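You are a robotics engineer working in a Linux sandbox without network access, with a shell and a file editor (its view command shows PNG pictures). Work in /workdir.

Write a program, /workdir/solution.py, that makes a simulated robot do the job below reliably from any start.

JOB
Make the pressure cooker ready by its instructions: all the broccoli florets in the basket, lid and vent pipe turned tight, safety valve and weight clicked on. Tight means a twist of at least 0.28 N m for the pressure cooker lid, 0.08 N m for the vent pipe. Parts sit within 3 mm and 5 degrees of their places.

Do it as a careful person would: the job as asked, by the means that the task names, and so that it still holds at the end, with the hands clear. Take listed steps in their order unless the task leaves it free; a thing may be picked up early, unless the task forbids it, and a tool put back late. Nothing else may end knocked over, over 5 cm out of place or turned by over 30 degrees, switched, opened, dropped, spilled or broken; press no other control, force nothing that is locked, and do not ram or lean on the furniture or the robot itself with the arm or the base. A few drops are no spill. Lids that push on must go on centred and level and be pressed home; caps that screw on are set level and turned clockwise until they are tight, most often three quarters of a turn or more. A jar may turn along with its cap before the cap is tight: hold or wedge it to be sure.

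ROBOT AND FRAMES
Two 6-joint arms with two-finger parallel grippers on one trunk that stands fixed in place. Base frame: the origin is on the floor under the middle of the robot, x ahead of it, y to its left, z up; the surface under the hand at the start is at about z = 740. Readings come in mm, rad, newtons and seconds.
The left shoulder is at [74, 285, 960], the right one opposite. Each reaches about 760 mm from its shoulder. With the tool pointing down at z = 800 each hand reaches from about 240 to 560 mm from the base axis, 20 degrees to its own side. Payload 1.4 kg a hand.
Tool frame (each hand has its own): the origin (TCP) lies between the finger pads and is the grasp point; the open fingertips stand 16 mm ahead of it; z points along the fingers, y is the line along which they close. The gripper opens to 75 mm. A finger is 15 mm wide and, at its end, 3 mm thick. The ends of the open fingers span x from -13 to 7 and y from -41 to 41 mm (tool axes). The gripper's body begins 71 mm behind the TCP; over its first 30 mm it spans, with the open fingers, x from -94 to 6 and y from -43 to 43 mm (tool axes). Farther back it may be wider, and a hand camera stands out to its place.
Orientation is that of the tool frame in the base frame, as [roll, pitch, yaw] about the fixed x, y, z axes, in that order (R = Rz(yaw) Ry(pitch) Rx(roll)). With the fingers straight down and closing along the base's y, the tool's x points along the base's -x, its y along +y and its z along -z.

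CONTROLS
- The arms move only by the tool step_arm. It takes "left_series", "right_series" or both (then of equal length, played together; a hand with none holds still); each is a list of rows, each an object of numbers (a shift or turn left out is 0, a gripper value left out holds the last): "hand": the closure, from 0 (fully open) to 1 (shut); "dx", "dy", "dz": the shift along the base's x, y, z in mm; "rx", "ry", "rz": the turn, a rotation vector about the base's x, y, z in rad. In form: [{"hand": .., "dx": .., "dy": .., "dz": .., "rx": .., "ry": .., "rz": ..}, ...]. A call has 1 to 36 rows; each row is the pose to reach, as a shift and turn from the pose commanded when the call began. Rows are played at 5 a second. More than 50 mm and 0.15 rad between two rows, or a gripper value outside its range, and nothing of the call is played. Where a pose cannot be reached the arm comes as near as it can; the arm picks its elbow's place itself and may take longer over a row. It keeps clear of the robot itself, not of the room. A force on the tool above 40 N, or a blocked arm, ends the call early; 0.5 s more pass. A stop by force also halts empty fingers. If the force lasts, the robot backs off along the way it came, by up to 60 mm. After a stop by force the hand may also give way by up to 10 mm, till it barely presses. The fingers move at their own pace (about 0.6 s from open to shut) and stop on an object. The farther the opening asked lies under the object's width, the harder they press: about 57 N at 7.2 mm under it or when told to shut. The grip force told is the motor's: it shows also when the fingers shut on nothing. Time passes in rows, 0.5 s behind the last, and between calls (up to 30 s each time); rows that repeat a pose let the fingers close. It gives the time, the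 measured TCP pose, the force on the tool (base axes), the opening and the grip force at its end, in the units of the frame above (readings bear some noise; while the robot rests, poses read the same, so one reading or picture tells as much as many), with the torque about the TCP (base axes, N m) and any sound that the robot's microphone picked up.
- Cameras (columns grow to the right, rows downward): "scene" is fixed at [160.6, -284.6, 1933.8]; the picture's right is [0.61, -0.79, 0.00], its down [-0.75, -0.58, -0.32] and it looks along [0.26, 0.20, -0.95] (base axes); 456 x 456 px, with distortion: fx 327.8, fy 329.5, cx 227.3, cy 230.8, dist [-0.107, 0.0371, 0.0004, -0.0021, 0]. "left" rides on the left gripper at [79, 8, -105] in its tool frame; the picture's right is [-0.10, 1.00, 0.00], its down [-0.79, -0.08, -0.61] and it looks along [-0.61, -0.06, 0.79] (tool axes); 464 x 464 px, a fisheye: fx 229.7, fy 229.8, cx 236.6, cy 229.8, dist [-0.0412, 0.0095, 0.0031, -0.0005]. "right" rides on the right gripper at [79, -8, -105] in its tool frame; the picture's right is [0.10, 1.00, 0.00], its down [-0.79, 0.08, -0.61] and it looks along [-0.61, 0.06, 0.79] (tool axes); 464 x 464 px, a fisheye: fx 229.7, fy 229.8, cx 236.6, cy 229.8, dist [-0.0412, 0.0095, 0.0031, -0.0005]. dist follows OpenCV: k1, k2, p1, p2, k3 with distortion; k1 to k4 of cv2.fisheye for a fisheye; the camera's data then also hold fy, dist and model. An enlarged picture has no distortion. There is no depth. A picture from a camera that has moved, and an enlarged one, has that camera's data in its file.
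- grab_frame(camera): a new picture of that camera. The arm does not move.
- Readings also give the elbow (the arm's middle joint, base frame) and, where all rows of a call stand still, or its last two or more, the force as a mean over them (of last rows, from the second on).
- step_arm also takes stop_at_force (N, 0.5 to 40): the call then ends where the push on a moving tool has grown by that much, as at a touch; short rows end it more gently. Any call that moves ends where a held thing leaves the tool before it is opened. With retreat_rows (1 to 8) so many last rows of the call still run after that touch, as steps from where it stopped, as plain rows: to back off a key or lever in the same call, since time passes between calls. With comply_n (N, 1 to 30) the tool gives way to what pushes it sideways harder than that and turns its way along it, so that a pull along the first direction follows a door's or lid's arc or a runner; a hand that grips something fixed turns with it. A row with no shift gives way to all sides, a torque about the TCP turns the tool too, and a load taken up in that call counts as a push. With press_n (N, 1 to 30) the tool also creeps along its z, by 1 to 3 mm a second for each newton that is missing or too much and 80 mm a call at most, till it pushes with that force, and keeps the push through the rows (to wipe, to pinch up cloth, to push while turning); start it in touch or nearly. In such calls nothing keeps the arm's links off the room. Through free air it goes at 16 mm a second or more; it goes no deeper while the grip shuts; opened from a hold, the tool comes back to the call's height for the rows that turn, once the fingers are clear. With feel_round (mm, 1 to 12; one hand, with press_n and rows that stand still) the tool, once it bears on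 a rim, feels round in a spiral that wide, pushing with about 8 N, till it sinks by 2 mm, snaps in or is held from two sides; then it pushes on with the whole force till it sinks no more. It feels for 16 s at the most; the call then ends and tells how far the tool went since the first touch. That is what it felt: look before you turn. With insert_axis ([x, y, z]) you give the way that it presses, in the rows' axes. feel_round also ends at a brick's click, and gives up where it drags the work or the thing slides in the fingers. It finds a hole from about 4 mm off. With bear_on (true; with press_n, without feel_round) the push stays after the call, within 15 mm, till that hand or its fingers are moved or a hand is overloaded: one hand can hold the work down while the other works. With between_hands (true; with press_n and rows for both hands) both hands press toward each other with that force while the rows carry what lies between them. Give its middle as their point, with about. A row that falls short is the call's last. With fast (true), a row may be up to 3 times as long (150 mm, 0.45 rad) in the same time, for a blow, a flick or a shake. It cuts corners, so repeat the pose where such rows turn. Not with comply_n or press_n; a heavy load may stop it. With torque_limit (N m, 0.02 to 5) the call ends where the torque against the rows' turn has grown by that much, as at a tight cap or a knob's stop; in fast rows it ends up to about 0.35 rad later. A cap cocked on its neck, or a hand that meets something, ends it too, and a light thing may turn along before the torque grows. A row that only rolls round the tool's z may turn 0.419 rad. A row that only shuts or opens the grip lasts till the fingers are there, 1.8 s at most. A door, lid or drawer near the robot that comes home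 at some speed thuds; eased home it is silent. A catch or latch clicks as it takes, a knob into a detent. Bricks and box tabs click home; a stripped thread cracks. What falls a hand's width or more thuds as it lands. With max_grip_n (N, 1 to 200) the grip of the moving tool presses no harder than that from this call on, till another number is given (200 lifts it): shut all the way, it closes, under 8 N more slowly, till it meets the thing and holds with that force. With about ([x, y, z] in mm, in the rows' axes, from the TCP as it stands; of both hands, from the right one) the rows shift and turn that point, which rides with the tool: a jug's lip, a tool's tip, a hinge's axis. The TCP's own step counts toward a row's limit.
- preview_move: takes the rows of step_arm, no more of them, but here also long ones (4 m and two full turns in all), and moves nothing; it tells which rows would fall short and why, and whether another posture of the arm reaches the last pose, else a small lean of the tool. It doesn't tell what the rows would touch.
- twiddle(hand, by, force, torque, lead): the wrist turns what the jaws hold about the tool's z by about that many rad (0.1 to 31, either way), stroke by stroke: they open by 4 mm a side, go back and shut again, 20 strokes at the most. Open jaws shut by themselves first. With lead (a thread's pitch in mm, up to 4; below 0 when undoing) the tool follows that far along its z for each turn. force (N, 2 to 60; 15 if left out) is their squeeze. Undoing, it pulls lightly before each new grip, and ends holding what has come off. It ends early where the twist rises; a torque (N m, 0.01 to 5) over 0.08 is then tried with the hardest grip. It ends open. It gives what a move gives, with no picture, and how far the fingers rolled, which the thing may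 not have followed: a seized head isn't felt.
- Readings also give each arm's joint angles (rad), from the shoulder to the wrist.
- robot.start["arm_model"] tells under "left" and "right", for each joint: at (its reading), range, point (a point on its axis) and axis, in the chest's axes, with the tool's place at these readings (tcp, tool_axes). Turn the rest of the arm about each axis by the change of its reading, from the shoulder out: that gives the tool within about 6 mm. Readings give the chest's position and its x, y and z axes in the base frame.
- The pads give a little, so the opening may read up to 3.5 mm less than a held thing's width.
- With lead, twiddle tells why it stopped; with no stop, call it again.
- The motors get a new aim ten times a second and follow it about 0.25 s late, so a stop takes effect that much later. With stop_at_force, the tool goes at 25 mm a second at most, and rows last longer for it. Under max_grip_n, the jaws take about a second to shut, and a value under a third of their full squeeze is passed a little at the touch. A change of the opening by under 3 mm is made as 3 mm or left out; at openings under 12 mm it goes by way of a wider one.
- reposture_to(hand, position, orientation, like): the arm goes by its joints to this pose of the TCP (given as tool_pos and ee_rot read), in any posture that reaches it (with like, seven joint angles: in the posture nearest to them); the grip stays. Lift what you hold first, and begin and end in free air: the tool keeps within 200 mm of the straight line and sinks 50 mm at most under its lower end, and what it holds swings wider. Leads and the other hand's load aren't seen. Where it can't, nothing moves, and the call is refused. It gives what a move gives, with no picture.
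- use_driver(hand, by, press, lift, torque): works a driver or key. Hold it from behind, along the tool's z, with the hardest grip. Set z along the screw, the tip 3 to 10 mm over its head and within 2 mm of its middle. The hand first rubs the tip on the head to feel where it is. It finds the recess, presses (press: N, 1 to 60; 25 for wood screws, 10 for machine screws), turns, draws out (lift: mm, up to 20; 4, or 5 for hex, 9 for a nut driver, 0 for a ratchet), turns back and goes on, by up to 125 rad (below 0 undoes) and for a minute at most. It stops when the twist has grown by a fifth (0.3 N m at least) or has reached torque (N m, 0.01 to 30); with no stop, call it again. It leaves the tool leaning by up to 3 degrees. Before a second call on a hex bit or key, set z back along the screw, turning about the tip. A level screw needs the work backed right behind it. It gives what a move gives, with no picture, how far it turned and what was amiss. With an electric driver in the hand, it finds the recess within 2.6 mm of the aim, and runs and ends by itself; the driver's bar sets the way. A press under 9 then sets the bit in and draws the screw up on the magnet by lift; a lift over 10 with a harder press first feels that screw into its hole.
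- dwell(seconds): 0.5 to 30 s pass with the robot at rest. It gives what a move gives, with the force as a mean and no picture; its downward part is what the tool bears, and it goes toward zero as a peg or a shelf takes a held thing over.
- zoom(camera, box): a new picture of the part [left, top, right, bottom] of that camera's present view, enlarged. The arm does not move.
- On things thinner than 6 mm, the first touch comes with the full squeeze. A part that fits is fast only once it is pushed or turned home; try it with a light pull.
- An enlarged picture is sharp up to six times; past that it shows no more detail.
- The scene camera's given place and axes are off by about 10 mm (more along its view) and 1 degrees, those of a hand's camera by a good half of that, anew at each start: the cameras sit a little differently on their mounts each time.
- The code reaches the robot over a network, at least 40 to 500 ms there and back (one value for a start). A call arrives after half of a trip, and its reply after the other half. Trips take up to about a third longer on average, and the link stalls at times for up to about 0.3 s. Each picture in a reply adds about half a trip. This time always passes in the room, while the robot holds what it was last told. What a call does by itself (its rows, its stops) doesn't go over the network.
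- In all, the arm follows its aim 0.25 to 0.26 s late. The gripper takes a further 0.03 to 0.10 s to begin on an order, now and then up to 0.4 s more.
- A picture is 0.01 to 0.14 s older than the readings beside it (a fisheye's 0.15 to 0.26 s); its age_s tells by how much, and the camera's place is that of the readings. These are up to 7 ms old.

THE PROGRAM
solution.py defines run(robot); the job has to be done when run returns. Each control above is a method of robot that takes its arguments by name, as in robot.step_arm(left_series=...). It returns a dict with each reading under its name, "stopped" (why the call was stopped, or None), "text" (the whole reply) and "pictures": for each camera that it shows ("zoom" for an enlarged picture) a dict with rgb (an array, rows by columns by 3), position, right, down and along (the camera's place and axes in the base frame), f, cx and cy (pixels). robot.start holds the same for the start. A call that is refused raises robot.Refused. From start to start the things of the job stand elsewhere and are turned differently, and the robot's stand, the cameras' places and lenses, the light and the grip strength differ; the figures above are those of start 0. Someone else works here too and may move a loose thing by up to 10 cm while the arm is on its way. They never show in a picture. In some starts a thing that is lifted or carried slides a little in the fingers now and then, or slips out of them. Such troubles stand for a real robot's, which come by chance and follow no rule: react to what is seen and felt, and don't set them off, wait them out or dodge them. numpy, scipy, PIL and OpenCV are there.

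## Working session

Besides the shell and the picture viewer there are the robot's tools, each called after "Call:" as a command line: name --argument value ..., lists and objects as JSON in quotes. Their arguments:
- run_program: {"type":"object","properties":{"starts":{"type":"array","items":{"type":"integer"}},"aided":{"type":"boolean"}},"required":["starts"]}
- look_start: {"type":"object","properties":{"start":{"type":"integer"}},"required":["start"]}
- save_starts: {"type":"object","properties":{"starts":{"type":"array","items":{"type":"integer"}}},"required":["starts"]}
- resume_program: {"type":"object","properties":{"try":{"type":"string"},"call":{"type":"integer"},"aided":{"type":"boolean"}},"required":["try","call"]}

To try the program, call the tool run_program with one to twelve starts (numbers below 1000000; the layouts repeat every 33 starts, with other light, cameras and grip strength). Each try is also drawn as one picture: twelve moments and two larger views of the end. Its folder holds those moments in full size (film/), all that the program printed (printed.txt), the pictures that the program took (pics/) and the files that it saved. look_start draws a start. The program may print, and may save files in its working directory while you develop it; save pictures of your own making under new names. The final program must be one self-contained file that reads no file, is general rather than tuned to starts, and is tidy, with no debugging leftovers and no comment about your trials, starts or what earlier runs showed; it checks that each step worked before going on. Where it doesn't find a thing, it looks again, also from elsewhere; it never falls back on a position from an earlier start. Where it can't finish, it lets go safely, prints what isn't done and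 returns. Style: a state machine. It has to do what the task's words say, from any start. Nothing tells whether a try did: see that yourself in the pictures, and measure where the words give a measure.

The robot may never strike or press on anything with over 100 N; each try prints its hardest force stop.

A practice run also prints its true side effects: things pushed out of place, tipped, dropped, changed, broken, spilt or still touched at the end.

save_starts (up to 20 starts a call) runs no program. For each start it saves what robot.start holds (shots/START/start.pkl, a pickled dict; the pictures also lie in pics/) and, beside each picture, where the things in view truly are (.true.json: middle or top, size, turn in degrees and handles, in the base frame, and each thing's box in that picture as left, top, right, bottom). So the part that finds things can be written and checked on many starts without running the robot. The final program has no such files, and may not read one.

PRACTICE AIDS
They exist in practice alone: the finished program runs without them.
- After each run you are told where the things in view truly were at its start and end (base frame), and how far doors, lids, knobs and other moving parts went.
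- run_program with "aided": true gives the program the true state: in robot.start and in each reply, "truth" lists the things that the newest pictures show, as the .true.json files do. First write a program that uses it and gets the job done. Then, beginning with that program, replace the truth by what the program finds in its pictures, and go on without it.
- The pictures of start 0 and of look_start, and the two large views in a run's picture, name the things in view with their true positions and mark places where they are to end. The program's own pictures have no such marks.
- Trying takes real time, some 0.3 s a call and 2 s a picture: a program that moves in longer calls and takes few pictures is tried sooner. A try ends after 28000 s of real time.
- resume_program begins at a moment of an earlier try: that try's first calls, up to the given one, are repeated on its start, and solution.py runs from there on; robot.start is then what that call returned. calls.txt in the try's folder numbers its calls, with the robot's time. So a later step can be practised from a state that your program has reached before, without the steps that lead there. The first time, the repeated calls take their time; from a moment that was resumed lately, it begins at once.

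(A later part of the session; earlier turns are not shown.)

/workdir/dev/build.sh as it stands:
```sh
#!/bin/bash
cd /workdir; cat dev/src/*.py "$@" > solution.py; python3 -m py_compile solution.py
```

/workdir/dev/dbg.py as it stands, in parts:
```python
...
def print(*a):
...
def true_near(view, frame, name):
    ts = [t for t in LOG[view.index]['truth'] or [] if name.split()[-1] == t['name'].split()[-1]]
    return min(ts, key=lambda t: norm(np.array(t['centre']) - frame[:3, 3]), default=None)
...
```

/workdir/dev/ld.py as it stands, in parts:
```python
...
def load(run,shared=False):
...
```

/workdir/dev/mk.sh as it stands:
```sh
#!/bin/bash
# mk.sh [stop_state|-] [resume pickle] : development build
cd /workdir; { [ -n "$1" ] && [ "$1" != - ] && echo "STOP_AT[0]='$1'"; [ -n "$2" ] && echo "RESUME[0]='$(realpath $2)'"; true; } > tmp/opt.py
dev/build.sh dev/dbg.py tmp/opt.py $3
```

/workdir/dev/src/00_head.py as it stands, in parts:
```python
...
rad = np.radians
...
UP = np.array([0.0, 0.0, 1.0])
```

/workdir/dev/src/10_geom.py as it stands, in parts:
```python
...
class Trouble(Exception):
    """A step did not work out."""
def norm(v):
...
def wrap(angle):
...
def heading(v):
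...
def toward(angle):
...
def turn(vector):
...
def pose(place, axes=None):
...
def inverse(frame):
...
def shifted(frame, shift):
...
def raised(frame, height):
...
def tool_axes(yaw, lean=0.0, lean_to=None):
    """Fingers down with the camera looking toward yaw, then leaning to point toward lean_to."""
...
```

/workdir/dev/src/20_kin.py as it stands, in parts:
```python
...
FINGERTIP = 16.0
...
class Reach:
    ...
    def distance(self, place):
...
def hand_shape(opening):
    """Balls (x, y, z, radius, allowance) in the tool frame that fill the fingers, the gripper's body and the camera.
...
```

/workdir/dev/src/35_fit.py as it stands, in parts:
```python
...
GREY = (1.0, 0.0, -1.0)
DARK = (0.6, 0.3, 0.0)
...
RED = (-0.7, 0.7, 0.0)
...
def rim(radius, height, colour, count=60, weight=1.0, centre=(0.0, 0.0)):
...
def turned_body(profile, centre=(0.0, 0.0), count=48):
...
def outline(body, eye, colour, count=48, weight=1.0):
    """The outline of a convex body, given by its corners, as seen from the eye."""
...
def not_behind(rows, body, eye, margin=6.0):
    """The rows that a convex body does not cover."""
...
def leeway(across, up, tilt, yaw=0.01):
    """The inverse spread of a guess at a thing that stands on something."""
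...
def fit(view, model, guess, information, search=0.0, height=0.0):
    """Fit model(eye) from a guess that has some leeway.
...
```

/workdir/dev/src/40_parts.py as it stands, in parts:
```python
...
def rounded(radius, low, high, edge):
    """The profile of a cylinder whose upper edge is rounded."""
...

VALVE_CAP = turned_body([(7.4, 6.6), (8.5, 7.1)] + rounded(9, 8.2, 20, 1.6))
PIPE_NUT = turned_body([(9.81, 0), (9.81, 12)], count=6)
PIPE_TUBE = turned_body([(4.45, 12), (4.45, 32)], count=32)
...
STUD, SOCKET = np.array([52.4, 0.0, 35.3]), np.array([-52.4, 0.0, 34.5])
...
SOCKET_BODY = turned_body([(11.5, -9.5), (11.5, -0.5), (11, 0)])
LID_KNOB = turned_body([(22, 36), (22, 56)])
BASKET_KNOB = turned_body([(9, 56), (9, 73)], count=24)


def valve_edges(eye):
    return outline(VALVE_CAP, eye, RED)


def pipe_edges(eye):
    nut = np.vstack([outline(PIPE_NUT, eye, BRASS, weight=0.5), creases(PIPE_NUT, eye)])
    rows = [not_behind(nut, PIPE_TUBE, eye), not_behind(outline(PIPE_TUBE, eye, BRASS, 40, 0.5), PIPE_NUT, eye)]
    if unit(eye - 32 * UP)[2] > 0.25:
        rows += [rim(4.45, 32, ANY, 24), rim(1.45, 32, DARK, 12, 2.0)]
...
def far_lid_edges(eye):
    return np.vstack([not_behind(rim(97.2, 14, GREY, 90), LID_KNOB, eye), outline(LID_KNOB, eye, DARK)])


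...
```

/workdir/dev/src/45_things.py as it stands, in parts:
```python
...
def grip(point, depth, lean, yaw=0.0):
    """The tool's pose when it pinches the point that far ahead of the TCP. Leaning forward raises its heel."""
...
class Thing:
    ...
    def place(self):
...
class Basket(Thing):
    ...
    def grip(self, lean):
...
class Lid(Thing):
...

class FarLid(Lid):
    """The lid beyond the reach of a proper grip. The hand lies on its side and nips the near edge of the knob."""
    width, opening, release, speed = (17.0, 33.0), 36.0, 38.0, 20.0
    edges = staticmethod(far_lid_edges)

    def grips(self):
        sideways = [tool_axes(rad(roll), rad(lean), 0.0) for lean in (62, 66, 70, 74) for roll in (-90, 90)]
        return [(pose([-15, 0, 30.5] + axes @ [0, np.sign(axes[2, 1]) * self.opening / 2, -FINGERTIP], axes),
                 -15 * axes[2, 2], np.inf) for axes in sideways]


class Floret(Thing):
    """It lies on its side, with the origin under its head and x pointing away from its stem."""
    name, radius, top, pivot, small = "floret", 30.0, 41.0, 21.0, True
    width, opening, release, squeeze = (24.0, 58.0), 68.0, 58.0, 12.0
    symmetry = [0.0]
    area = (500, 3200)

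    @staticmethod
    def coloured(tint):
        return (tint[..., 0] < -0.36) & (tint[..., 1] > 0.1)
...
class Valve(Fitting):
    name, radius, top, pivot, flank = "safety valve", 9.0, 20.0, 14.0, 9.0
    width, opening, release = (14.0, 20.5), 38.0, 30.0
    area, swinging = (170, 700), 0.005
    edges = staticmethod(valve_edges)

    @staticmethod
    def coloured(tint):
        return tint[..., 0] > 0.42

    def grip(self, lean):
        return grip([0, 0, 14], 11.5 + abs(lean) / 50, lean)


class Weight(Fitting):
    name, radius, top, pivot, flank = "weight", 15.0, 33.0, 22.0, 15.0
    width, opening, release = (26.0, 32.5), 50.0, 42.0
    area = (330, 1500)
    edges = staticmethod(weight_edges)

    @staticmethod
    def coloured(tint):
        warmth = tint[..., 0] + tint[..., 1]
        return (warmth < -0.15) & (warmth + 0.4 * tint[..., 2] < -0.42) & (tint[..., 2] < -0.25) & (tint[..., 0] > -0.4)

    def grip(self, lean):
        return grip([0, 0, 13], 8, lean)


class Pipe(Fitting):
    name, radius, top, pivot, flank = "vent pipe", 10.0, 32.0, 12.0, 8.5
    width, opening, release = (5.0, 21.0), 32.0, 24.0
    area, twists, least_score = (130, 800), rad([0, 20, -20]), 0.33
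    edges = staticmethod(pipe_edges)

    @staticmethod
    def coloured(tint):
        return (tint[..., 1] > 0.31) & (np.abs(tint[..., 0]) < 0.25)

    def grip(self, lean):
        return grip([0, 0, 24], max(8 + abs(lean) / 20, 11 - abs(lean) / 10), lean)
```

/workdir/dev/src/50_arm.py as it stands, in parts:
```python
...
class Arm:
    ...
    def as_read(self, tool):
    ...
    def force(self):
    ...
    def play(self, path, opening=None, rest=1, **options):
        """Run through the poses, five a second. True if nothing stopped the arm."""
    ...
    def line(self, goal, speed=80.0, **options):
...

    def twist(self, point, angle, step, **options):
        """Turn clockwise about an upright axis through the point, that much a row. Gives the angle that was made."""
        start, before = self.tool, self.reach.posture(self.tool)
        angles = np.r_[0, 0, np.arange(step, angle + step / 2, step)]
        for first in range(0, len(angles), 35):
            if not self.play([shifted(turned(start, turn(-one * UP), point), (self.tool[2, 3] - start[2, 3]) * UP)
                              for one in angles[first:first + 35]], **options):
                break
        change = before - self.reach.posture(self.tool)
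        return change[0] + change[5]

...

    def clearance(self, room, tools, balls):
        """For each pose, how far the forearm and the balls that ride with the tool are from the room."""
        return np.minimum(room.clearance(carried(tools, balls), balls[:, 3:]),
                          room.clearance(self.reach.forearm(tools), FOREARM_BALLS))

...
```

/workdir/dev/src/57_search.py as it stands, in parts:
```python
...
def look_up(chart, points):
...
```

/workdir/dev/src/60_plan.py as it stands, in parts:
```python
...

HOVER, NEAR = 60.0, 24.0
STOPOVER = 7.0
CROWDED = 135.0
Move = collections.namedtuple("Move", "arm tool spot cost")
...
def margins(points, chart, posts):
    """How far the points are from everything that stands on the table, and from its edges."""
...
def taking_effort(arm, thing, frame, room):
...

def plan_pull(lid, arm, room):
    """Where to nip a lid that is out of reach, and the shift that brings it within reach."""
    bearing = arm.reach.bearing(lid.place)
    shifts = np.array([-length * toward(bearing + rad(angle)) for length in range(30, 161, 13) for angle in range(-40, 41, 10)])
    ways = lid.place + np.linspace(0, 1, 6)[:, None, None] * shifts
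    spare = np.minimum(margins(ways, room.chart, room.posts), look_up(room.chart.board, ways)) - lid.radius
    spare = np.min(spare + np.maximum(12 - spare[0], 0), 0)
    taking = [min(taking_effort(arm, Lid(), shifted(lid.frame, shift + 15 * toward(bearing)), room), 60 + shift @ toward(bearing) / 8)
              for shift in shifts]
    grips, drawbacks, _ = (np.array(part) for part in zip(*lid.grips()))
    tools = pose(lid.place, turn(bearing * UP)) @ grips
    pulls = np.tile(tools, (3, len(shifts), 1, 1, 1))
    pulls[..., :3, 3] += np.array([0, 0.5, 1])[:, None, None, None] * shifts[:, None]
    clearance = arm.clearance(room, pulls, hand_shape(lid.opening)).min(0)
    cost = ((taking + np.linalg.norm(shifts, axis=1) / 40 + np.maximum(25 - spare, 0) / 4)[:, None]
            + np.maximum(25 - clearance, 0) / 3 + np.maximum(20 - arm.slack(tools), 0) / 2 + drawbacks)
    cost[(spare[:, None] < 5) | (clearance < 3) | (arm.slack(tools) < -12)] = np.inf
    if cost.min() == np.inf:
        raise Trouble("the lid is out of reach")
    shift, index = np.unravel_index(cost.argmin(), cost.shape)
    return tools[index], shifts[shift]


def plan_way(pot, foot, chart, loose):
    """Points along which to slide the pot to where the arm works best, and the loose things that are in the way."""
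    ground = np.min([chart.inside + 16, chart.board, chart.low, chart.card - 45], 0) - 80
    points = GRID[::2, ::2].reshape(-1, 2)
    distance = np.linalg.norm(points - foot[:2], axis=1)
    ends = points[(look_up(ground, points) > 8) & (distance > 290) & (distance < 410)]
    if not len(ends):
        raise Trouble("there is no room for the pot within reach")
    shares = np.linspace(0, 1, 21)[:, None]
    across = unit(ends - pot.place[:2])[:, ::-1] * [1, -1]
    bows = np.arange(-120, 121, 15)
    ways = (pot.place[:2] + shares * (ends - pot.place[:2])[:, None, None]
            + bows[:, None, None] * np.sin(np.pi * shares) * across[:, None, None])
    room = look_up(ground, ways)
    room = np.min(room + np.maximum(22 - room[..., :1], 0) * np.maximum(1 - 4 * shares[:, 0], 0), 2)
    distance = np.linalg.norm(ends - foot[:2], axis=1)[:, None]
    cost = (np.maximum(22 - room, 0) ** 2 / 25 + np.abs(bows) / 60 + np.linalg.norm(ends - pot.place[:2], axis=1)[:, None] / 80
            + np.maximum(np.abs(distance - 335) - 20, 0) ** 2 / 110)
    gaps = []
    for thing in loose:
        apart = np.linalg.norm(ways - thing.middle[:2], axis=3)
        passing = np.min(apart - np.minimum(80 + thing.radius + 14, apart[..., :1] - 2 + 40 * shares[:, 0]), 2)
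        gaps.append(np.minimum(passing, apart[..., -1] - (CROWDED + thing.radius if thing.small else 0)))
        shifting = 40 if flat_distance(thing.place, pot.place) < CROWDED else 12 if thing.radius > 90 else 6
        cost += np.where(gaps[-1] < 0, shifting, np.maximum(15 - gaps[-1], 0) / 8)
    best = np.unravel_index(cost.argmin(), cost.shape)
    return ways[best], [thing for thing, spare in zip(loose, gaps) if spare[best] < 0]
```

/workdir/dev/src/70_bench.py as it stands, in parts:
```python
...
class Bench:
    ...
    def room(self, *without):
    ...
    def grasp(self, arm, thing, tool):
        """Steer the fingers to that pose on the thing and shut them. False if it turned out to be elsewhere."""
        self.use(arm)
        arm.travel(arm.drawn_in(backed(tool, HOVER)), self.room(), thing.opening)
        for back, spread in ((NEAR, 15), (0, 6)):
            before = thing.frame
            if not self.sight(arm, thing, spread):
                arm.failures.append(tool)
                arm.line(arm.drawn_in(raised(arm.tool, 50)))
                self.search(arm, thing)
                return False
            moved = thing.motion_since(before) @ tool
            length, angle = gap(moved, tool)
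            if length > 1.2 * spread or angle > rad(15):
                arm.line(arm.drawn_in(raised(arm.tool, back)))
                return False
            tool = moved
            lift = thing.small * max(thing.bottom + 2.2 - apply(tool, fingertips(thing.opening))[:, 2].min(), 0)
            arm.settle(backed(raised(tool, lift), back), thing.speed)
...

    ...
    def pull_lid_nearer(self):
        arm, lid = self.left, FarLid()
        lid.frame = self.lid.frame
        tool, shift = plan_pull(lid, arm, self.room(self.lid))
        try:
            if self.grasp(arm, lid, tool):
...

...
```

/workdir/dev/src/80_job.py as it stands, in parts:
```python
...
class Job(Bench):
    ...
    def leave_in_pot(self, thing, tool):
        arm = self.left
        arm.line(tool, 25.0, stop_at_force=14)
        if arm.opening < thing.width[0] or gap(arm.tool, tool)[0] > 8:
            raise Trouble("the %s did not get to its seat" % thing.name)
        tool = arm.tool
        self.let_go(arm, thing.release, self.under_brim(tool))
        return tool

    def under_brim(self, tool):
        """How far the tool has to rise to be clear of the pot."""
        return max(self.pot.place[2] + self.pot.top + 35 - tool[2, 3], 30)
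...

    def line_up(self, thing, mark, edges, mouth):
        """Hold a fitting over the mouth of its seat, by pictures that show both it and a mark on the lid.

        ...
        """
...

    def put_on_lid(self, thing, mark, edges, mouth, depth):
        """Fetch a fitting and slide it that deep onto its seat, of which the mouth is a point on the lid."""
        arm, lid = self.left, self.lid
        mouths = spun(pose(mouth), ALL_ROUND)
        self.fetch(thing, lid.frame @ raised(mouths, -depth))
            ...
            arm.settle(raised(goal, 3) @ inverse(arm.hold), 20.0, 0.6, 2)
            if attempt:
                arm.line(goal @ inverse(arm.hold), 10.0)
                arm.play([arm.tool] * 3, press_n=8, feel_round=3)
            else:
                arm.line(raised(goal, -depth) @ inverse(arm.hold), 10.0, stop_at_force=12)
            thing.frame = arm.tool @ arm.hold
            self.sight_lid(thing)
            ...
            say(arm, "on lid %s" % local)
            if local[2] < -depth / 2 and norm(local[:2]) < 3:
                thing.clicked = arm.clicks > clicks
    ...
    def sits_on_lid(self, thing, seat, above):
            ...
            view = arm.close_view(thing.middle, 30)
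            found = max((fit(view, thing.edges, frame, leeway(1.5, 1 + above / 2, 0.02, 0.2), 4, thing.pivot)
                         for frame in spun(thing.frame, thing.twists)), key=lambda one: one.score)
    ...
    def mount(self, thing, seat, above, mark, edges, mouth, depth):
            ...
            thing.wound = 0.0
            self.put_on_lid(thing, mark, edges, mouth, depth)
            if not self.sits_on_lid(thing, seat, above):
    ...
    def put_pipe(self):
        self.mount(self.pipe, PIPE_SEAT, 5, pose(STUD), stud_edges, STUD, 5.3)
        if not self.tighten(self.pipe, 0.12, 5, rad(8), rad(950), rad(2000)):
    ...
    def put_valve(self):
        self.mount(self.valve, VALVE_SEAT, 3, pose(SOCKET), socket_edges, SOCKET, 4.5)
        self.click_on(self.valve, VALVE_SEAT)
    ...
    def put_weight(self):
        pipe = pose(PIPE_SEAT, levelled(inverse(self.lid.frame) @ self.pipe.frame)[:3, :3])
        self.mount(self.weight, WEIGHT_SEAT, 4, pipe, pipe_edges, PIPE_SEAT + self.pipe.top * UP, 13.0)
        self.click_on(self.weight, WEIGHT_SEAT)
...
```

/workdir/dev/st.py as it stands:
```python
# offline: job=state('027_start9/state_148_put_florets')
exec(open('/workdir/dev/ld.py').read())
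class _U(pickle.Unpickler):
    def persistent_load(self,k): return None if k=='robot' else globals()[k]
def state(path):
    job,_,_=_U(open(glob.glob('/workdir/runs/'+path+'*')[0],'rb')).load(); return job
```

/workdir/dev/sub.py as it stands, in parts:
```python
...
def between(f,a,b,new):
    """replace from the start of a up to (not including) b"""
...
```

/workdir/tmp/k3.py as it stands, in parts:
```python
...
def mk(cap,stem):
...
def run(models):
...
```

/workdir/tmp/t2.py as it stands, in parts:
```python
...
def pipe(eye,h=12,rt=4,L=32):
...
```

```bash
cd /workdir && cat > tmp/k4.py <<'E'
exec(open('tmp/k3.py').read().split("if __name__")[0])
M={}
for name,cap in {'a':[(7.4,6.6),(8.5,7.1)]+rounded(9,8.2,20,1.6),'b':[(8,7.4)]+rounded(9,8.4,20,2.2),'c':[(8,7)]+rounded(9,8,20,2.4),'d':[(8,7.5)]+rounded(8.9,8.4,20,2.4),'e':[(8,8)]+rounded(9,9,20,2)}.items():
    M[name]=(mk(cap,[(4.2,0),(5.1,1),(5.1,7)]),mk(cap,None))
run(M)
print([(c['run'],c['i'],c['t']['tilt']) for c in C if c['kind']=='odd'])
E
python3 tmp/k4.py
```

```text
a          table n51 dz -0.9+-0.9 max 3.4 s0.75/0.25 | hand n36 dz -2.0+-1.1 max 3.9 s0.67/0.54 | seat n28 dz -0.2+-1.3 max 2.6 s0.79/0.71
b          table n51 dz 0.6+-0.9 max 2.3 s0.69/0.26 | hand n36 dz -0.5+-1.2 max 2.9 s0.62/0.49 | seat n28 dz 1.7+-1.3 max 4.0 s0.70/0.57
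c          table n51 dz 0.5+-0.8 max 2.1 s0.71/0.26 | hand n36 dz -0.5+-1.1 max 2.6 s0.64/0.48 | seat n28 dz 1.4+-1.3 max 3.9 s0.73/0.61
d          table n51 dz 2.3+-1.0 max 4.4 s0.68/0.26 | hand n36 dz 0.5+-1.3 max 3.5 s0.60/0.47 | seat n28 dz 3.5+-1.3 max 5.8 s0.69/0.52
e          table n51 dz 0.7+-1.0 max 2.9 s0.65/0.26 | hand n36 dz -0.3+-1.2 max 3.1 s0.55/0.42 | seat n28 dz 2.3+-1.3 max 5.0 s0.63/0.52
[('runs/026_start10', 279, 30), ('runs/026_start10', 281, 26), ('runs/026_start10', 282, 26), ('runs/030_start4', 184, 45), ('runs/030_start4', 186, 45), ('runs/030_start4', 188, 45)]
```

```bash
cd /workdir && cat > tmp/ed.py <<'E'
import sys
sys.path.insert(0,'/workdir/dev'); from sub import *
# valve model
sub('40_parts','VALVE_CAP = turned_body([(7.4, 6.6), (8.5, 7.1)] + rounded(9, 8.2, 20, 1.6))\n',
'VALVE_CAP = turned_body([(7.5, 6.7), (8.5, 7.2)] + rounded(9, 8.2, 20, 1.9))\nVALVE_STEM = turned_body([(4.2, 0), (5.1, 1), (5.1, 7)], count=24)\n')
sub('40_parts','''def valve_edges(eye):
    return outline(VALVE_CAP, eye, RED)
''','''def valve_edges(eye):
    return np.vstack([not_behind(outline(VALVE_CAP, eye, RED), VALVE_STEM, eye, 0),
                      not_behind(outline(VALVE_STEM, eye, RED, 28), VALVE_CAP, eye, 2)])


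def seated_valve_edges(eye):
    return outline(VALVE_CAP, eye, RED)
''')
sub('40_parts','LID_KNOB = turned_body([(22, 36), (22, 56)])\n','LID_DOME = turned_body([(97.2, 14), (72, 25)], count=90)\nLID_KNOB = turned_body([(22, 36), (22, 56)])\n')
sub('40_parts','''    return np.vstack([not_behind(rim(97.2, 14, GREY, 90), LID_KNOB, eye), outline(LID_KNOB, eye, DARK)])''',
'''    return np.vstack([not_behind(outline(LID_DOME, eye, GREY, 90), LID_KNOB, eye), outline(LID_KNOB, eye, DARK)])''')
sub('45_things','''    edges = staticmethod(valve_edges)
''','''    depth, least_depth = 4.5, 0.8
    edges, seated_edges = staticmethod(valve_edges), staticmethod(seated_valve_edges)
''')
sub('45_things','''    area = (330, 1500)
''','''    area, depth, least_depth = (330, 1500), 13.0, 6.5
''')
sub('45_things','''    edges = staticmethod(pipe_edges)
''','''    depth, least_depth = 5.3, 2.6
    edges = staticmethod(pipe_edges)
''')
between('45_things','class FarLid(Lid):','class Floret(Thing):','''class FarLid(Lid):
    """The lid where it can only be dragged: the hand lies low and the fingertips just get round the knob."""
    width, opening, release, speed = (30.0, 49.0), 70.0, 70.0, 30.0
    edges = staticmethod(far_lid_edges)

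    def grips(self):
        return [(grip([0, 0, 50], depth, lean), depth / 4, np.inf) for lean in (50, 55, 59, 62, 65) for depth in (6, 11, 15)]


class FarthestLid(FarLid):
    """The lid beyond even that reach. The hand lies on its side and nips the near edge of the knob."""
    width, opening, release, speed = (17.0, 33.0), 36.0, 38.0, 20.0

    def grips(self):
        sideways = [tool_axes(rad(roll), rad(lean), 0.0) for lean in (62, 66, 70, 74) for roll in (-90, 90)]
        return [(pose([-15, 0, 30.5] + axes @ [0, np.sign(axes[2, 1]) * self.opening / 2, -FINGERTIP], axes),
                 -15 * axes[2, 2], np.inf) for axes in sideways]


''')
between('60_plan','def plan_pull(lid, arm, room):','def plan_way(','''def plan_pull(lid, arm, room):
    """Where to grip a lid that is too far off to be lifted, and the shift that brings it nearer; or None."""
    bearing = arm.reach.bearing(lid.place)
    shifts = np.array([-length * toward(bearing + rad(angle)) for length in range(30, 161, 13) for angle in range(-40, 41, 10)])
    ways = lid.place + np.linspace(0, 1, 6)[:, None, None] * shifts
    spare = np.minimum(margins(ways, room.chart, room.posts), look_up(room.chart.board, ways)) - lid.radius
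    spare = np.min(spare + np.maximum(12 - spare[0], 0), 0)
    taking = [min(taking_effort(arm, Lid(), shifted(lid.frame, shift + 15 * toward(bearing)), room), 60 + shift @ toward(bearing) / 8)
              for shift in shifts]
    grips, drawbacks, _ = (np.array(part) for part in zip(*lid.grips()))
    tools = pose(lid.place, turn(bearing * UP)) @ grips
    pulls = np.tile(tools, (3, len(shifts), 1, 1, 1))
    pulls[..., :3, 3] += np.array([0, 0.5, 1])[:, None, None, None] * shifts[:, None]
    clearance, slack = arm.clearance(room, pulls, hand_shape(lid.opening)).min(0), arm.slack_as_read(tools)
    cost = ((taking + np.linalg.norm(shifts, axis=1) / 40 + np.maximum(25 - spare, 0) / 4)[:, None]
            + np.maximum(15 - clearance, 0) / 3 + np.maximum(20 - slack, 0) / 2 + drawbacks)
    cost[(spare[:, None] < 5) | (clearance < -1) | (slack < OVERREACH)] = np.inf
    shift, index = np.unravel_index(cost.argmin(), cost.shape)
    print("   pull", type(lid).__name__, cost.min(), slack[index], clearance[shift, index], shifts[shift], np.degrees(np.arccos(-tools[index][2, 2])))
    return (tools[index], shifts[shift]) if cost.min() < np.inf else None


''')
sub('60_plan','HOVER, NEAR = 60.0, 24.0\n','HOVER, NEAR = 60.0, 24.0\nOVERREACH = -7.0\n')
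sub('50_arm','''    def clearance(self, room, tools, balls):''','''    def slack_as_read(self, tools):
        """The same with all of the arm's errors, for poses at the very end of its reach."""
        return self.reach.slack(np.array([self.as_read(tool) for tool in tools]))

    def clearance(self, room, tools, balls):''')
sub('50_arm','''    def twist(self, point''','''    def lower(self, goal):
        """Sink to the goal, or until the load meets something."""
        borne = self.force[2]
        for _ in range(3):
            if not self.line(goal, 10.0, stop_at_force=12) or self.force[2] > borne + 3 or self.tool[2, 3] < goal[2, 3] + 0.7:
                break

    def twist(self, point''')
sub('70_bench','''            if length > 1.2 * spread or angle > rad(15):''','''            if length > 1.2 * spread or angle > rad(15) or arm.slack_as_read([moved])[0] < OVERREACH - 3:''')
sub('70_bench','''        arm, lid = self.left, FarLid()
        lid.frame = self.lid.frame
        tool, shift = plan_pull(lid, arm, self.room(self.lid))
''','''        arm = self.left
        for lid in (FarLid(), FarthestLid()):
            lid.frame = self.lid.frame
            pull = plan_pull(lid, arm, self.room(self.lid))
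            if pull:
                break
        else:
            raise Trouble("the lid is out of reach")
        tool, shift = pull
''')
sub('80_job','''    def put_on_lid(self, thing, mark, edges, mouth, depth):
        """Fetch a fitting and slide it that deep onto its seat, of which the mouth is a point on the lid."""
        arm, lid = self.left, self.lid
''','''    def put_on_lid(self, thing, mark, edges, mouth):
        """Fetch a fitting and slide it onto its seat, of which the mouth is a point on the lid."""
        arm, lid, depth = self.left, self.lid, thing.depth
''')
sub('80_job','''            if attempt:
                arm.line(goal @ inverse(arm.hold), 10.0)
                arm.play([arm.tool] * 3, press_n=8, feel_round=3)
            else:
                arm.line(raised(goal, -depth) @ inverse(arm.hold), 10.0, stop_at_force=12)
''','''            arm.lower(raised(goal, -depth) @ inverse(arm.hold))
            if attempt > 1:
                arm.play([arm.tool] * 3, press_n=8, feel_round=3)
''')
sub('80_job','if local[2] < -depth / 2 and norm(local[:2]) < 3:','if local[2] < -thing.least_depth and norm(local[:2]) < 3:')
sub('80_job','fit(view, thing.edges, frame, leeway(1.5','fit(view, thing.seated_edges or thing.edges, frame, leeway(1.5')
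sub('80_job','mark, edges, mouth, depth):\n        """See to','mark, edges, mouth):\n        """See to')
sub('80_job','self.put_on_lid(thing, mark, edges, mouth, depth)','self.put_on_lid(thing, mark, edges, mouth)')
sub('80_job','stud_edges, STUD, 5.3)','stud_edges, STUD)')
sub('80_job','socket_edges, SOCKET, 4.5)','socket_edges, SOCKET)')
sub('80_job','self.pipe.top * UP, 13.0)','self.pipe.top * UP)')
E
python3 tmp/ed.py && dev/mk.sh clear_way && cat > tmp/k5.py <<'E'
exec(open('dev/st.py').read())
for r in ('030_start67','030_start6','022_start2','022_start11','024_start1'):
    try: job=state(r+'/state_032')
    except Exception as e: print(r,e); continue
    print(r,job.left.reach.distance(job.lid.place))
    for d in (0,15):
      for c in (FarLid,FarthestLid):
        lid=c(); lid.frame=shifted(job.lid.frame,[d,0,0]); plan_pull(lid,job.left,job.room(job.lid))
E
python3 tmp/k5.py
```

```text
030_start67 680.9560019906761
   pull FarLid 5.912172333918427 24.067329016855183 21.143411260239617 [-27.81  11.26  -0.  ] 54.99999999999999
   pull FarthestLid 8.546157637482308 35.52870063512965 18.378158339572224 [-28.54  -9.25  -0.  ] 74.0
   pull FarLid 7.443598422329131 21.059590182168733 11.403922677240757 [-42.06   8.94  -0.  ] 59.00000000000001
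   pull FarthestLid 8.878169640328238 35.45692543963514 18.378158339572224 [-42.97   1.5   -0.  ] 74.0
030_start6 689.359033399345
   pull FarLid 7.4193653536399315 28.003127993988073 11.403922677240757 [-37.3  -21.39  -0.  ] 59.00000000000001
   pull FarthestLid 8.841088530843919 42.43050998433044 18.378158339572224 [-43.     0.12  -0.  ] 74.0
   pull FarLid 9.129504841717889 20.758875267608175 15.117042259682542 [-59.85 -34.33  -0.  ] 59.00000000000001
   pull FarthestLid 9.166061354316717 42.35937339982916 18.378158339572224 [-56.     0.15  -0.  ] 74.0
022_start2 690.1557979209676Traceback (most recent call last):
  File "/workdir/tmp/k5.py", line 8, in <module>
    lid=c(); lid.frame=shifted(job.lid.frame,[d,0,0]); plan_pull(lid,job.left,job.room(job.lid))
                                                       ~~~~~~~~~^^^^^^^^^^^^^^^^^^^^^^^^^^^^^^^^
  File "/workdir/dev/src/60_plan.py", line 110, in plan_pull
    taking = [min(taking_effort(arm, Lid(), shifted(lid.frame, shift + 15 * toward(bearing)), room), 60 + shift @ toward(bearing) / 8)
                  ~~~~~~~~~~~~~^^^^^^^^^^^^^^^^^^^^^^^^^^^^^^^^^^^^^^^^^^^^^^^^^^^^^^^^^^^^^^^^^^^^
  File "/workdir/dev/src/60_plan.py", line 100, in taking_effort
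    return effort(arm, thing.stances(frame)[:, None] @ grips, room, thing.opening).min()
           ~~~~~~^^^^^^^^^^^^^^^^^^^^^^^^^^^^^^^^^^^^^^^^^^^^^^^^^^^^^^^^^^^^^^^^^
  File "/workdir/dev/src/60_plan.py", line 20, in effort
    for failed in arm.failures:
                  ^^^^^^^^^^^^
AttributeError: 'Arm' object has no attribute 'failures'
```

```bash
cd /workdir && sed -i "s/if name.split()\[-1\] == t\['name'\].split()\[-1\]/if name.replace('_', ' ').split()[-1] == t['name'].split()[-1]/" dev/dbg.py && dev/mk.sh clear_way && echo ok
```

```text
ok
```

Call:
run_program --starts '[67,35,11]' --aided true

```text
start 67: the program ran to its end; ended at 91 s after 48 calls; force stops 0; side effects: none; picture: runs/031_start67/film.png
truly, at the start (base frame, mm): pressure cooker pot middle [620.0, 10.0, 797.0], turned -90.0 degrees; steamer trivet middle [479.0, 215.0, 752.0], turned -69.0 degrees; steamer basket middle [485.0, -190.0, 777.0], turned -90.0 degrees; broccoli floret middle [430.0, 85.0, 768.0], turned -90.0 degrees; broccoli floret middle [430.0, 10.0, 769.0], turned -90.0 degrees; broccoli floret middle [423.0, -71.0, 768.0], turned -18.0 degrees; sealing ring middle [658.0, -318.0, 759.0], turned -89.0 degrees; pressure cooker lid middle [740.0, 280.0, 769.0], turned -162.0 degrees; safety valve middle [466.0, 430.0, 750.0], turned -24.0 degrees; vent pipe middle [486.0, -396.0, 748.0], turned 150.0 degrees; pressure weight middle [431.0, -359.0, 756.0], turned -26.0 degrees; cream prep board middle [435.0, 10.0, 744.0], turned -90.0 degrees; valve holder middle [460.0, 360.0, 744.0], turned -90.0 degrees
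truly, at the end (base frame, mm): pressure cooker pot middle [620.0, 10.0, 797.0], turned -90.0 degrees; steamer trivet middle [479.0, 215.0, 752.0], turned -69.0 degrees; steamer basket middle [485.0, -190.0, 777.0], turned -90.0 degrees; broccoli floret middle [430.0, 85.0, 768.0], turned -90.0 degrees; broccoli floret middle [430.0, 10.0, 769.0], turned -90.0 degrees; broccoli floret middle [423.0, -71.0, 768.0], turned -18.0 degrees; sealing ring middle [658.0, -318.0, 759.0], turned -89.0 degrees; pressure cooker lid middle [710.0, 283.0, 769.0], turned -162.0 degrees; safety valve middle [466.0, 430.0, 750.0], turned -24.0 degrees; vent pipe middle [486.0, -396.0, 748.0], turned 150.0 degrees; pressure weight middle [431.0, -359.0, 756.0], turned -26.0 degrees; valve holder middle [460.0, 360.0, 744.0], turned -90.0 degrees; cream prep board middle [435.0, 10.0, 744.0], turned -90.0 degrees

start 35: the program ran to its end; ended at 90 s after 52 calls; force stops 0; side effects: none; picture: runs/031_start35/film.png
truly, at the start (base frame, mm): pressure cooker pot middle [629.0, 102.0, 797.0], turned -88.0 degrees; steamer trivet middle [443.0, 353.0, 752.0], turned -79.0 degrees; steamer basket middle [404.0, -78.0, 777.0], turned -93.0 degrees; broccoli floret middle [380.0, 235.0, 768.0], turned -90.0 degrees; broccoli floret middle [380.0, 160.0, 769.0], turned -90.0 degrees; broccoli floret middle [380.0, 85.0, 768.0], turned -90.0 degrees; sealing ring middle [628.0, -197.0, 759.0], turned -92.0 degrees; pressure cooker lid middle [745.0, 378.0, 769.0], turned -98.0 degrees; safety valve middle [362.0, 582.0, 750.0], turned -175.0 degrees; vent pipe middle [361.0, -196.0, 748.0], turned -21.0 degrees; pressure weight middle [447.0, -274.0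, 756.0], turned 107.0 degrees; valve holder middle [410.0, 510.0, 744.0], turned -90.0 degrees; cream prep board middle [385.0, 160.0, 744.0], turned -90.0 degrees
truly, at the end (base frame, mm): pressure cooker pot middle [629.0, 102.0, 797.0], turned -88.0 degrees; steamer trivet middle [443.0, 353.0, 752.0], turned -79.0 degrees; steamer basket middle [404.0, -78.0, 777.0], turned -93.0 degrees; broccoli floret middle [380.0, 235.0, 768.0], turned -90.0 degrees; broccoli floret middle [380.0, 160.0, 769.0], turned -90.0 degrees; broccoli floret middle [380.0, 85.0, 768.0], turned -90.0 degrees; sealing ring middle [628.0, -197.0, 759.0], turned -92.0 degrees; pressure cooker lid middle [697.0, 436.0, 769.0], turned -98.0 degrees; safety valve middle [362.0, 582.0, 750.0], turned -175.0 degrees; vent pipe middle [361.0, -196.0, 748.0], turned -21.0 degrees; pressure weight middle [447.0, -274.0, 756.0], turned 107.0 degrees; valve holder middle [410.0, 510.0, 744.0], turned -90.0 degrees; cream prep board middle [385.0, 160.0, 744.0], turned -90.0 degrees

start 11: the program ran to its end; ended at 120 s after 53 calls; force stops 0; side effects: none; picture: runs/031_start11/film.png
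truly, at the start (base frame, mm): pressure cooker pot middle [620.0, 60.0, 797.0], turned -90.0 degrees; steamer trivet middle [554.0, 275.0, 752.0], turned -93.0 degrees; steamer basket middle [474.0, -146.0, 777.0], turned -90.0 degrees; broccoli floret middle [430.0, 135.0, 768.0], turned -90.0 degrees; broccoli floret middle [430.0, 60.0, 769.0], turned -90.0 degrees; broccoli floret middle [430.0, -15.0, 768.0], turned -90.0 degrees; sealing ring middle [653.0, -333.0, 759.0], turned -84.0 degrees; pressure cooker lid middle [790.0, 476.0, 769.0], turned 52.0 degrees; safety valve middle [513.0, 461.0, 750.0], turned 28.0 degrees; vent pipe middle [445.0, -260.0, 748.0], turned 116.0 degrees; pressure weight middle [456.0, -341.0, 756.0], turned -167.0 degrees; valve holder middle [460.0, 410.0, 744.0], turned -90.0 degrees
truly, at the end (base frame, mm): pressure cooker pot middle [620.0, 60.0, 797.0], turned -90.0 degrees; steamer trivet middle [554.0, 275.0, 752.0], turned -93.0 degrees; steamer basket middle [474.0, -146.0, 777.0], turned -90.0 degrees; broccoli floret middle [430.0, 135.0, 768.0], turned -90.0 degrees; broccoli floret middle [430.0, 60.0, 769.0], turned -90.0 degrees; broccoli floret middle [430.0, -15.0, 768.0], turned -90.0 degrees; sealing ring middle [653.0, -333.0, 759.0], turned -84.0 degrees; pressure cooker lid middle [807.0, 478.0, 769.0], turned 52.0 degrees; vent pipe middle [445.0, -260.0, 748.0], turned 116.0 degrees; pressure weight middle [456.0, -341.0, 756.0], turned -167.0 degrees; valve holder middle [460.0, 410.0, 744.0], turned -90.0 degrees
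Trouble: the fingers missed the lid.
Trouble: the lid is out of reach.
Trouble: the lid is out of reach.
Trouble: the lid is out of reach.
Not done: trivet in the pot, basket on the trivet, florets in the basket, sealing ring on the pot, lid on the pot, lid turned tight, vent pipe turned tight, safety valve clicked on, weight clicked on
```

```bash
cd /workdir && for f in runs/031_*/debug.txt; do echo $f; cut -c1-170 $f | head -32; done
```

```text
runs/031_start11/debug.txt
== look_around call 0 cpu 0
== draw_lid call 32 cpu 15
   pull FarLid inf -67.24848453859363 35.008177387287674 [-26.7  13.8  -0. ] 50.0
   pull FarthestLid 11.136719512352162 18.66964271119457 18.378158339572224 [-107.1   13.7   -0. ] 74.0
   #20 far_lid s0.66 v0.95 at [811.1 477.2 740.9] tilt [ 0.  -0.6] d [17.  11.7  0.9] true [790.0, 476.0, 769.0] y52 t0 err [21.1  0.9  0.9]
   pull FarLid inf -86.2368494974445 35.106841305546254 [-26.8  13.5  -0. ] 50.0
   pull FarthestLid 20.961234709031025 -0.32240501904499297 18.476822257830804 [-120.8   -6.8   -0. ] 74.0
   #21 far_lid s0.60 v0.91 at [811.3 478.5 741.1] tilt [-0.1 -0.6] d [0.3 2.1 1. ] true [790.0, 476.0, 769.0] y52 t0 err [21.3  2.3  1.1]
   #22 far_lid s0.61 v0.88 at [809.7 480.  742.9] tilt [-0.3 -0.3] d [-1.4  2.   2.3] true [790.0, 476.0, 769.0] y52 t0 err [19.5  3.8  2.9]
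Trouble: the fingers missed the lid.
== recover call 47 cpu 17
== draw_lid call 49 cpu 17
   pull FarLid inf -85.5413753885224 36.820296801850986 [-26.8  13.4  -0. ] 50.0
   pull FarthestLid 20.466555550447104 0.6975206771913918 20.190277754135536 [-120.8   -7.3   -0. ] 74.0
   #23 far_lid s0.64 v0.91 at [827.1 476.3 739.2] tilt [ 0.  -0.3] d [17.8 -3.1 -2.6] true [807.0, 478.0, 769.0] y52 t0 err [20.1 -1.9 -0.8]
   pull FarLid inf -101.90919909274328 34.31862339354416 [-26.7  13.7  -0. ] 50.0
   pull FarthestLid inf -32.67049287812256 32.89443930532582 [-26.7  13.7  -0. ] 62.0
Trouble: the lid is out of reach.
== recover call 52 cpu 18
== draw_lid call 52 cpu 18
   pull FarLid inf -101.90919909274328 34.31862339354416 [-26.7  13.7  -0. ] 50.0
   pull FarthestLid inf -32.67049287812256 32.89443930532582 [-26.7  13.7  -0. ] 62.0
Trouble: the lid is out of reach.
== recover call 52 cpu 19
== draw_lid call 52 cpu 19
   pull FarLid inf -101.90919909274328 34.31862339354416 [-26.7  13.7  -0. ] 50.0
   pull FarthestLid inf -32.67049287812256 32.89443930532582 [-26.7  13.7  -0. ] 62.0
Trouble: the lid is out of reach.
== finish call 52 cpu 20
Not done: trivet in the pot, basket on the trivet, florets in the basket, sealing ring on the pot, lid on the pot, lid turned tight, vent pipe turned tight, safety valve 
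runs/031_start35/debug.txt
== look_around call 0 cpu 0
== draw_lid call 32 cpu 15
   pull FarLid 7.404718291373821 29.3096026886746 11.403922677240757 [-42.7  -5.2  -0. ] 59.00000000000001
   #20 far_lid s0.14 v1.00 at [741.8 370.4 747.6] tilt [-0.4 -0.1] d [ -2.6 -12.4   7.6] true [764.0, 439.0, 769.0] y-98 t0 err [-22.4 -68.7   7.6]
   #21 far_lid s0.58 v1.00 at [769.4 440.2 747.7] tilt [-0.6 -0.4] d [-11.6  -3.8   7.7] true [764.0, 439.0, 769.0] y-98 t0 err [5.1 1.  7.7]
   #21 far_lid s0.58 v1.00 at [769.6 440.2 747.6] tilt [-0.7 -0.5] d [-41.4 -12.8   7.6] true [764.0, 439.0, 769.0] y-98 t0 err [5.2 1.  7.6]
   pull FarLid 11.866359908824425 19.775927299553643 7.2873431079511874 [-69.   -1.4  -0. ] 65.0
   #22 far_lid s0.50 v1.00 at [767.3 443.  747.1] tilt [ 0.1 -0.5] d [-2.   2.9 -0.6] true [764.0, 439.0, 769.0] y-98 t0 err [3.3 3.8 7.1]
   #23 far_lid s0.41 v1.00 at [768.  442.2 743.2] tilt [ 0.1 -0.2] d [0.7 0.2 1.3] true [764.0, 439.0, 769.0] y-98 t0 err [4.  3.1 3.2]
   shut 42.0 force 57.4 moved [ 0.4 -1.1  0.4] F [1.  0.2 0.6]
   #24 far_lid s0.55 v0.67 at [703.2 437.7 739.9] tilt [-0.6  0.1] d [ 1.8 -0.5 -1.1] true [697.0, 436.0, 769.0] y-98 t0 err [ 5.9  1.7 -0.1]
== clear_way call 52 cpu 17
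runs/031_start67/debug.txt
== look_around call 0 cpu 0
== draw_lid call 32 cpu 15
   pull FarLid 5.90646472281164 24.64238939046345 17.23023572300591 [-29.3   6.3  -0. ] 54.99999999999999
   #20 far_lid s0.62 v1.00 at [752.3 270.  741.4] tilt [-0.1  0.5] d [12.1 -5.9  1.4] true [740.0, 280.0, 769.0] y-162 t0 err [12.3 -9.8  1.4]
   #21 far_lid s0.61 v1.00 at [752.3 268.6 740.9] tilt [-0.1  0.3] d [-0.1 -1.7  0.6] true [740.0, 280.0, 769.0] y-162 t0 err [ 12.3 -11.3   0.9]
   shut 43.0 force 49.9 moved [-0.2 -0.5  0.4] F [-0.3  0.6  0.2]
   #22 far_lid s0.52 v0.72 at [723.6 273.2 740.1] tilt [0.3 0.2] d [ 1.3 -1.4  1.6] true [710.0, 283.0, 769.0] y-162 t0 err [13.8 -9.6  0.1]
== clear_way call 48 cpu 16
```

```bash
cd /workdir; python3 dev/see.py 031_start11 22 23 -b
```

```text
(no output)
```

View /workdir/tmp/a.png

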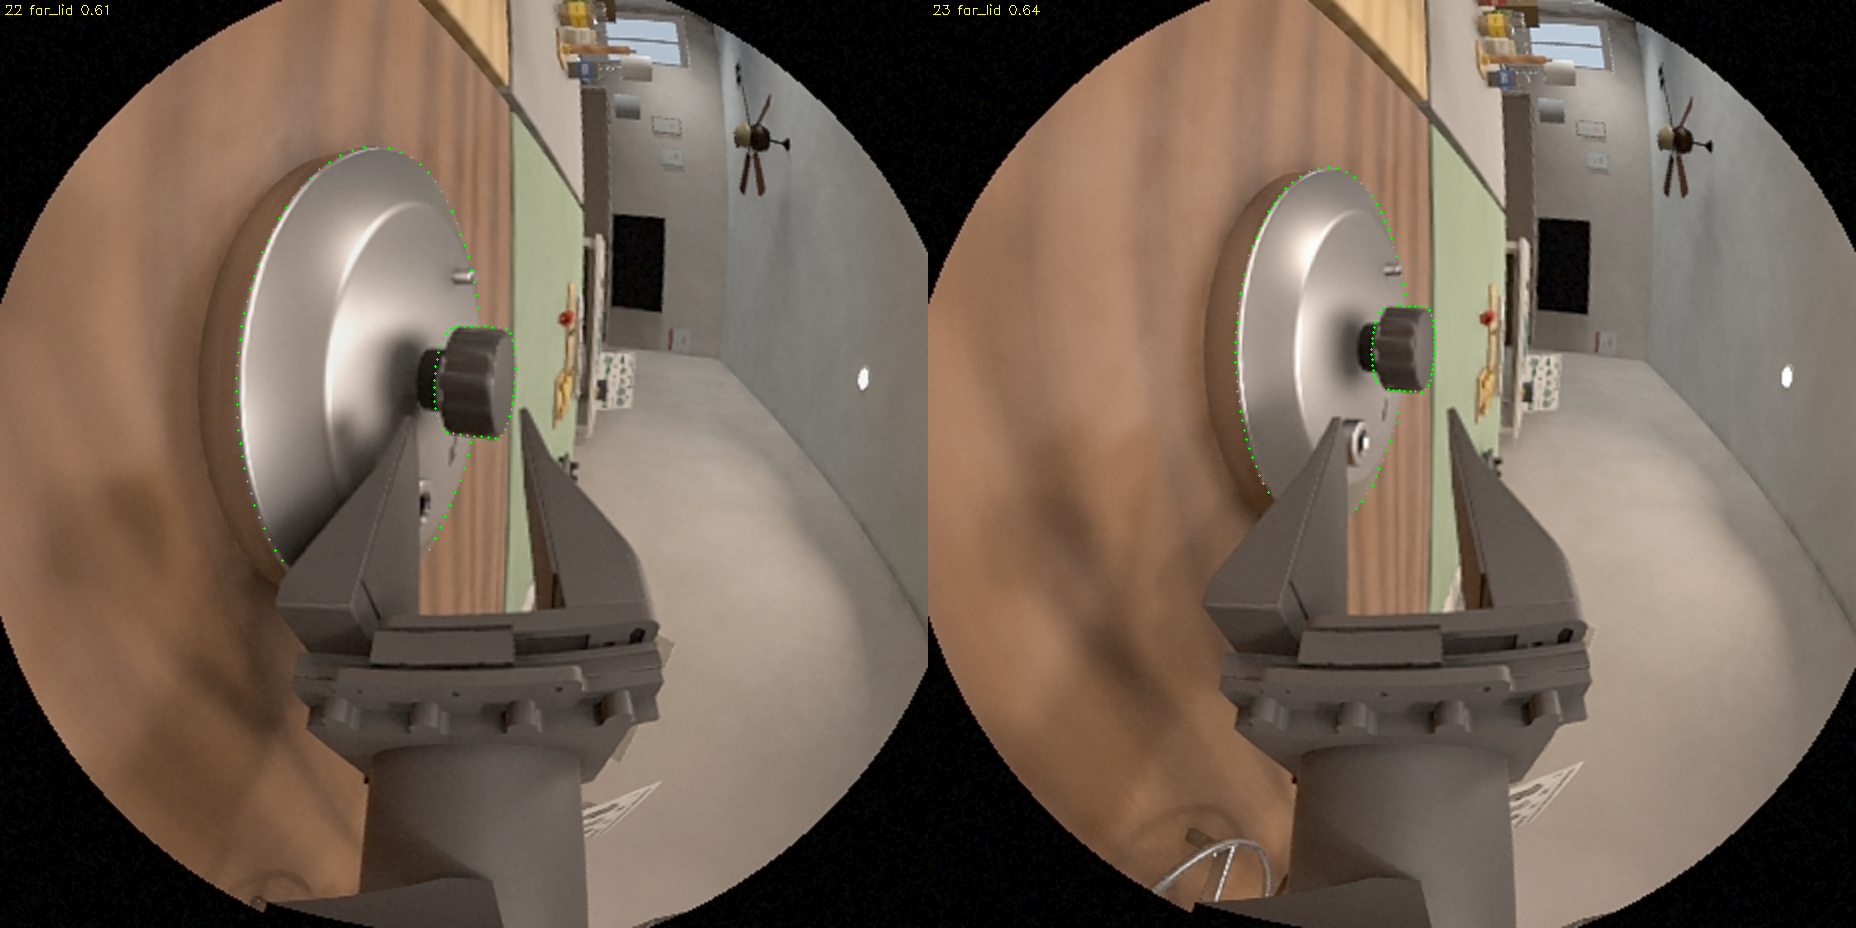

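```bash
cd /workdir && cat > tmp/k6.py <<'E'
exec(open('dev/st.py').read())
for d in sorted(glob.glob('runs/02[2-9]_*')+glob.glob('runs/03*')):
    try:
        job=state(d[5:]+'/state_03*draw_lid'); L=pickle.load(open(d+'/log.pkl','rb'))
    except Exception as e: continue
    t=[t for e in L[:20] for t in e['truth'] or [] if t['name'].endswith(' lid')][0]
    print(d[5:],'D%.0f'%job.left.reach.distance(t['centre']),'e%s'%(job.lid.place[:2]-t['centre'][:2]),'yaw err %.0f'%np.degrees(wrap(heading(job.lid.frame[:,0])-rad(t['yaw']))),end=' | ')
E
python3 tmp/k6.py
```

```text
022_start11 D751 e[  4.14 -11.79] yaw err 173 | 022_start2 D690 e[-0.19  5.9 ] yaw err 145 | 022_start33 D522 e[-0.13  1.6 ] yaw err 0 | 022_start8 D587 e[-2.65  0.01] yaw err 0 | 024_start1 D680 e[-0.41 -5.72] yaw err -14 | 024_start3 D625 e[ 2.45 -3.84] yaw err -1 | 024_start4 D662 e[ 2.48 -2.79] yaw err 73 | 024_start41 D587 e[-1.17  1.15] yaw err 1 | 024_start5 D489 e[-7.2   3.35] yaw err 1 | 024_start6 D694 e[-4.22  3.83] yaw err 76 | 026_start10 D485 e[0.23 3.24] yaw err 0 | 026_start34 D681 e[-2.18 -7.71] yaw err -16 | 026_start7 D631 e[ 0.74 -6.26] yaw err -1 | 027_start37 D662 e[ 1.38 -4.49] yaw err 71 | 027_start40 D631 e[-2.51 -6.5 ] yaw err 17 | 027_start43 D485 e[-0.63  3.41] yaw err 1 | 027_start9 D613 e[-2.2   4.88] yaw err -0 | 029_start40 D631 e[-1.88 -7.03] yaw err 17 | 029_start9 D613 e[-0.65  4.14] yaw err -1 | 030_start4 D662 e[ 2.66 -2.69] yaw err 49 | 030_start41 D587 e[-1.13  0.58] yaw err 1 | 030_start6 D694 e[-4.64  3.25] yaw err -73 | 030_start67 D680 e[ 0.63 -4.21] yaw err -15 | 031_start11 D751 e[  4.17 -10.45] yaw err 173 | 031_start35 D689 e[-0.63  4.75] yaw err 75 | 031_start67 D680 e[ 0.22 -4.17] yaw err -13 | 
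```

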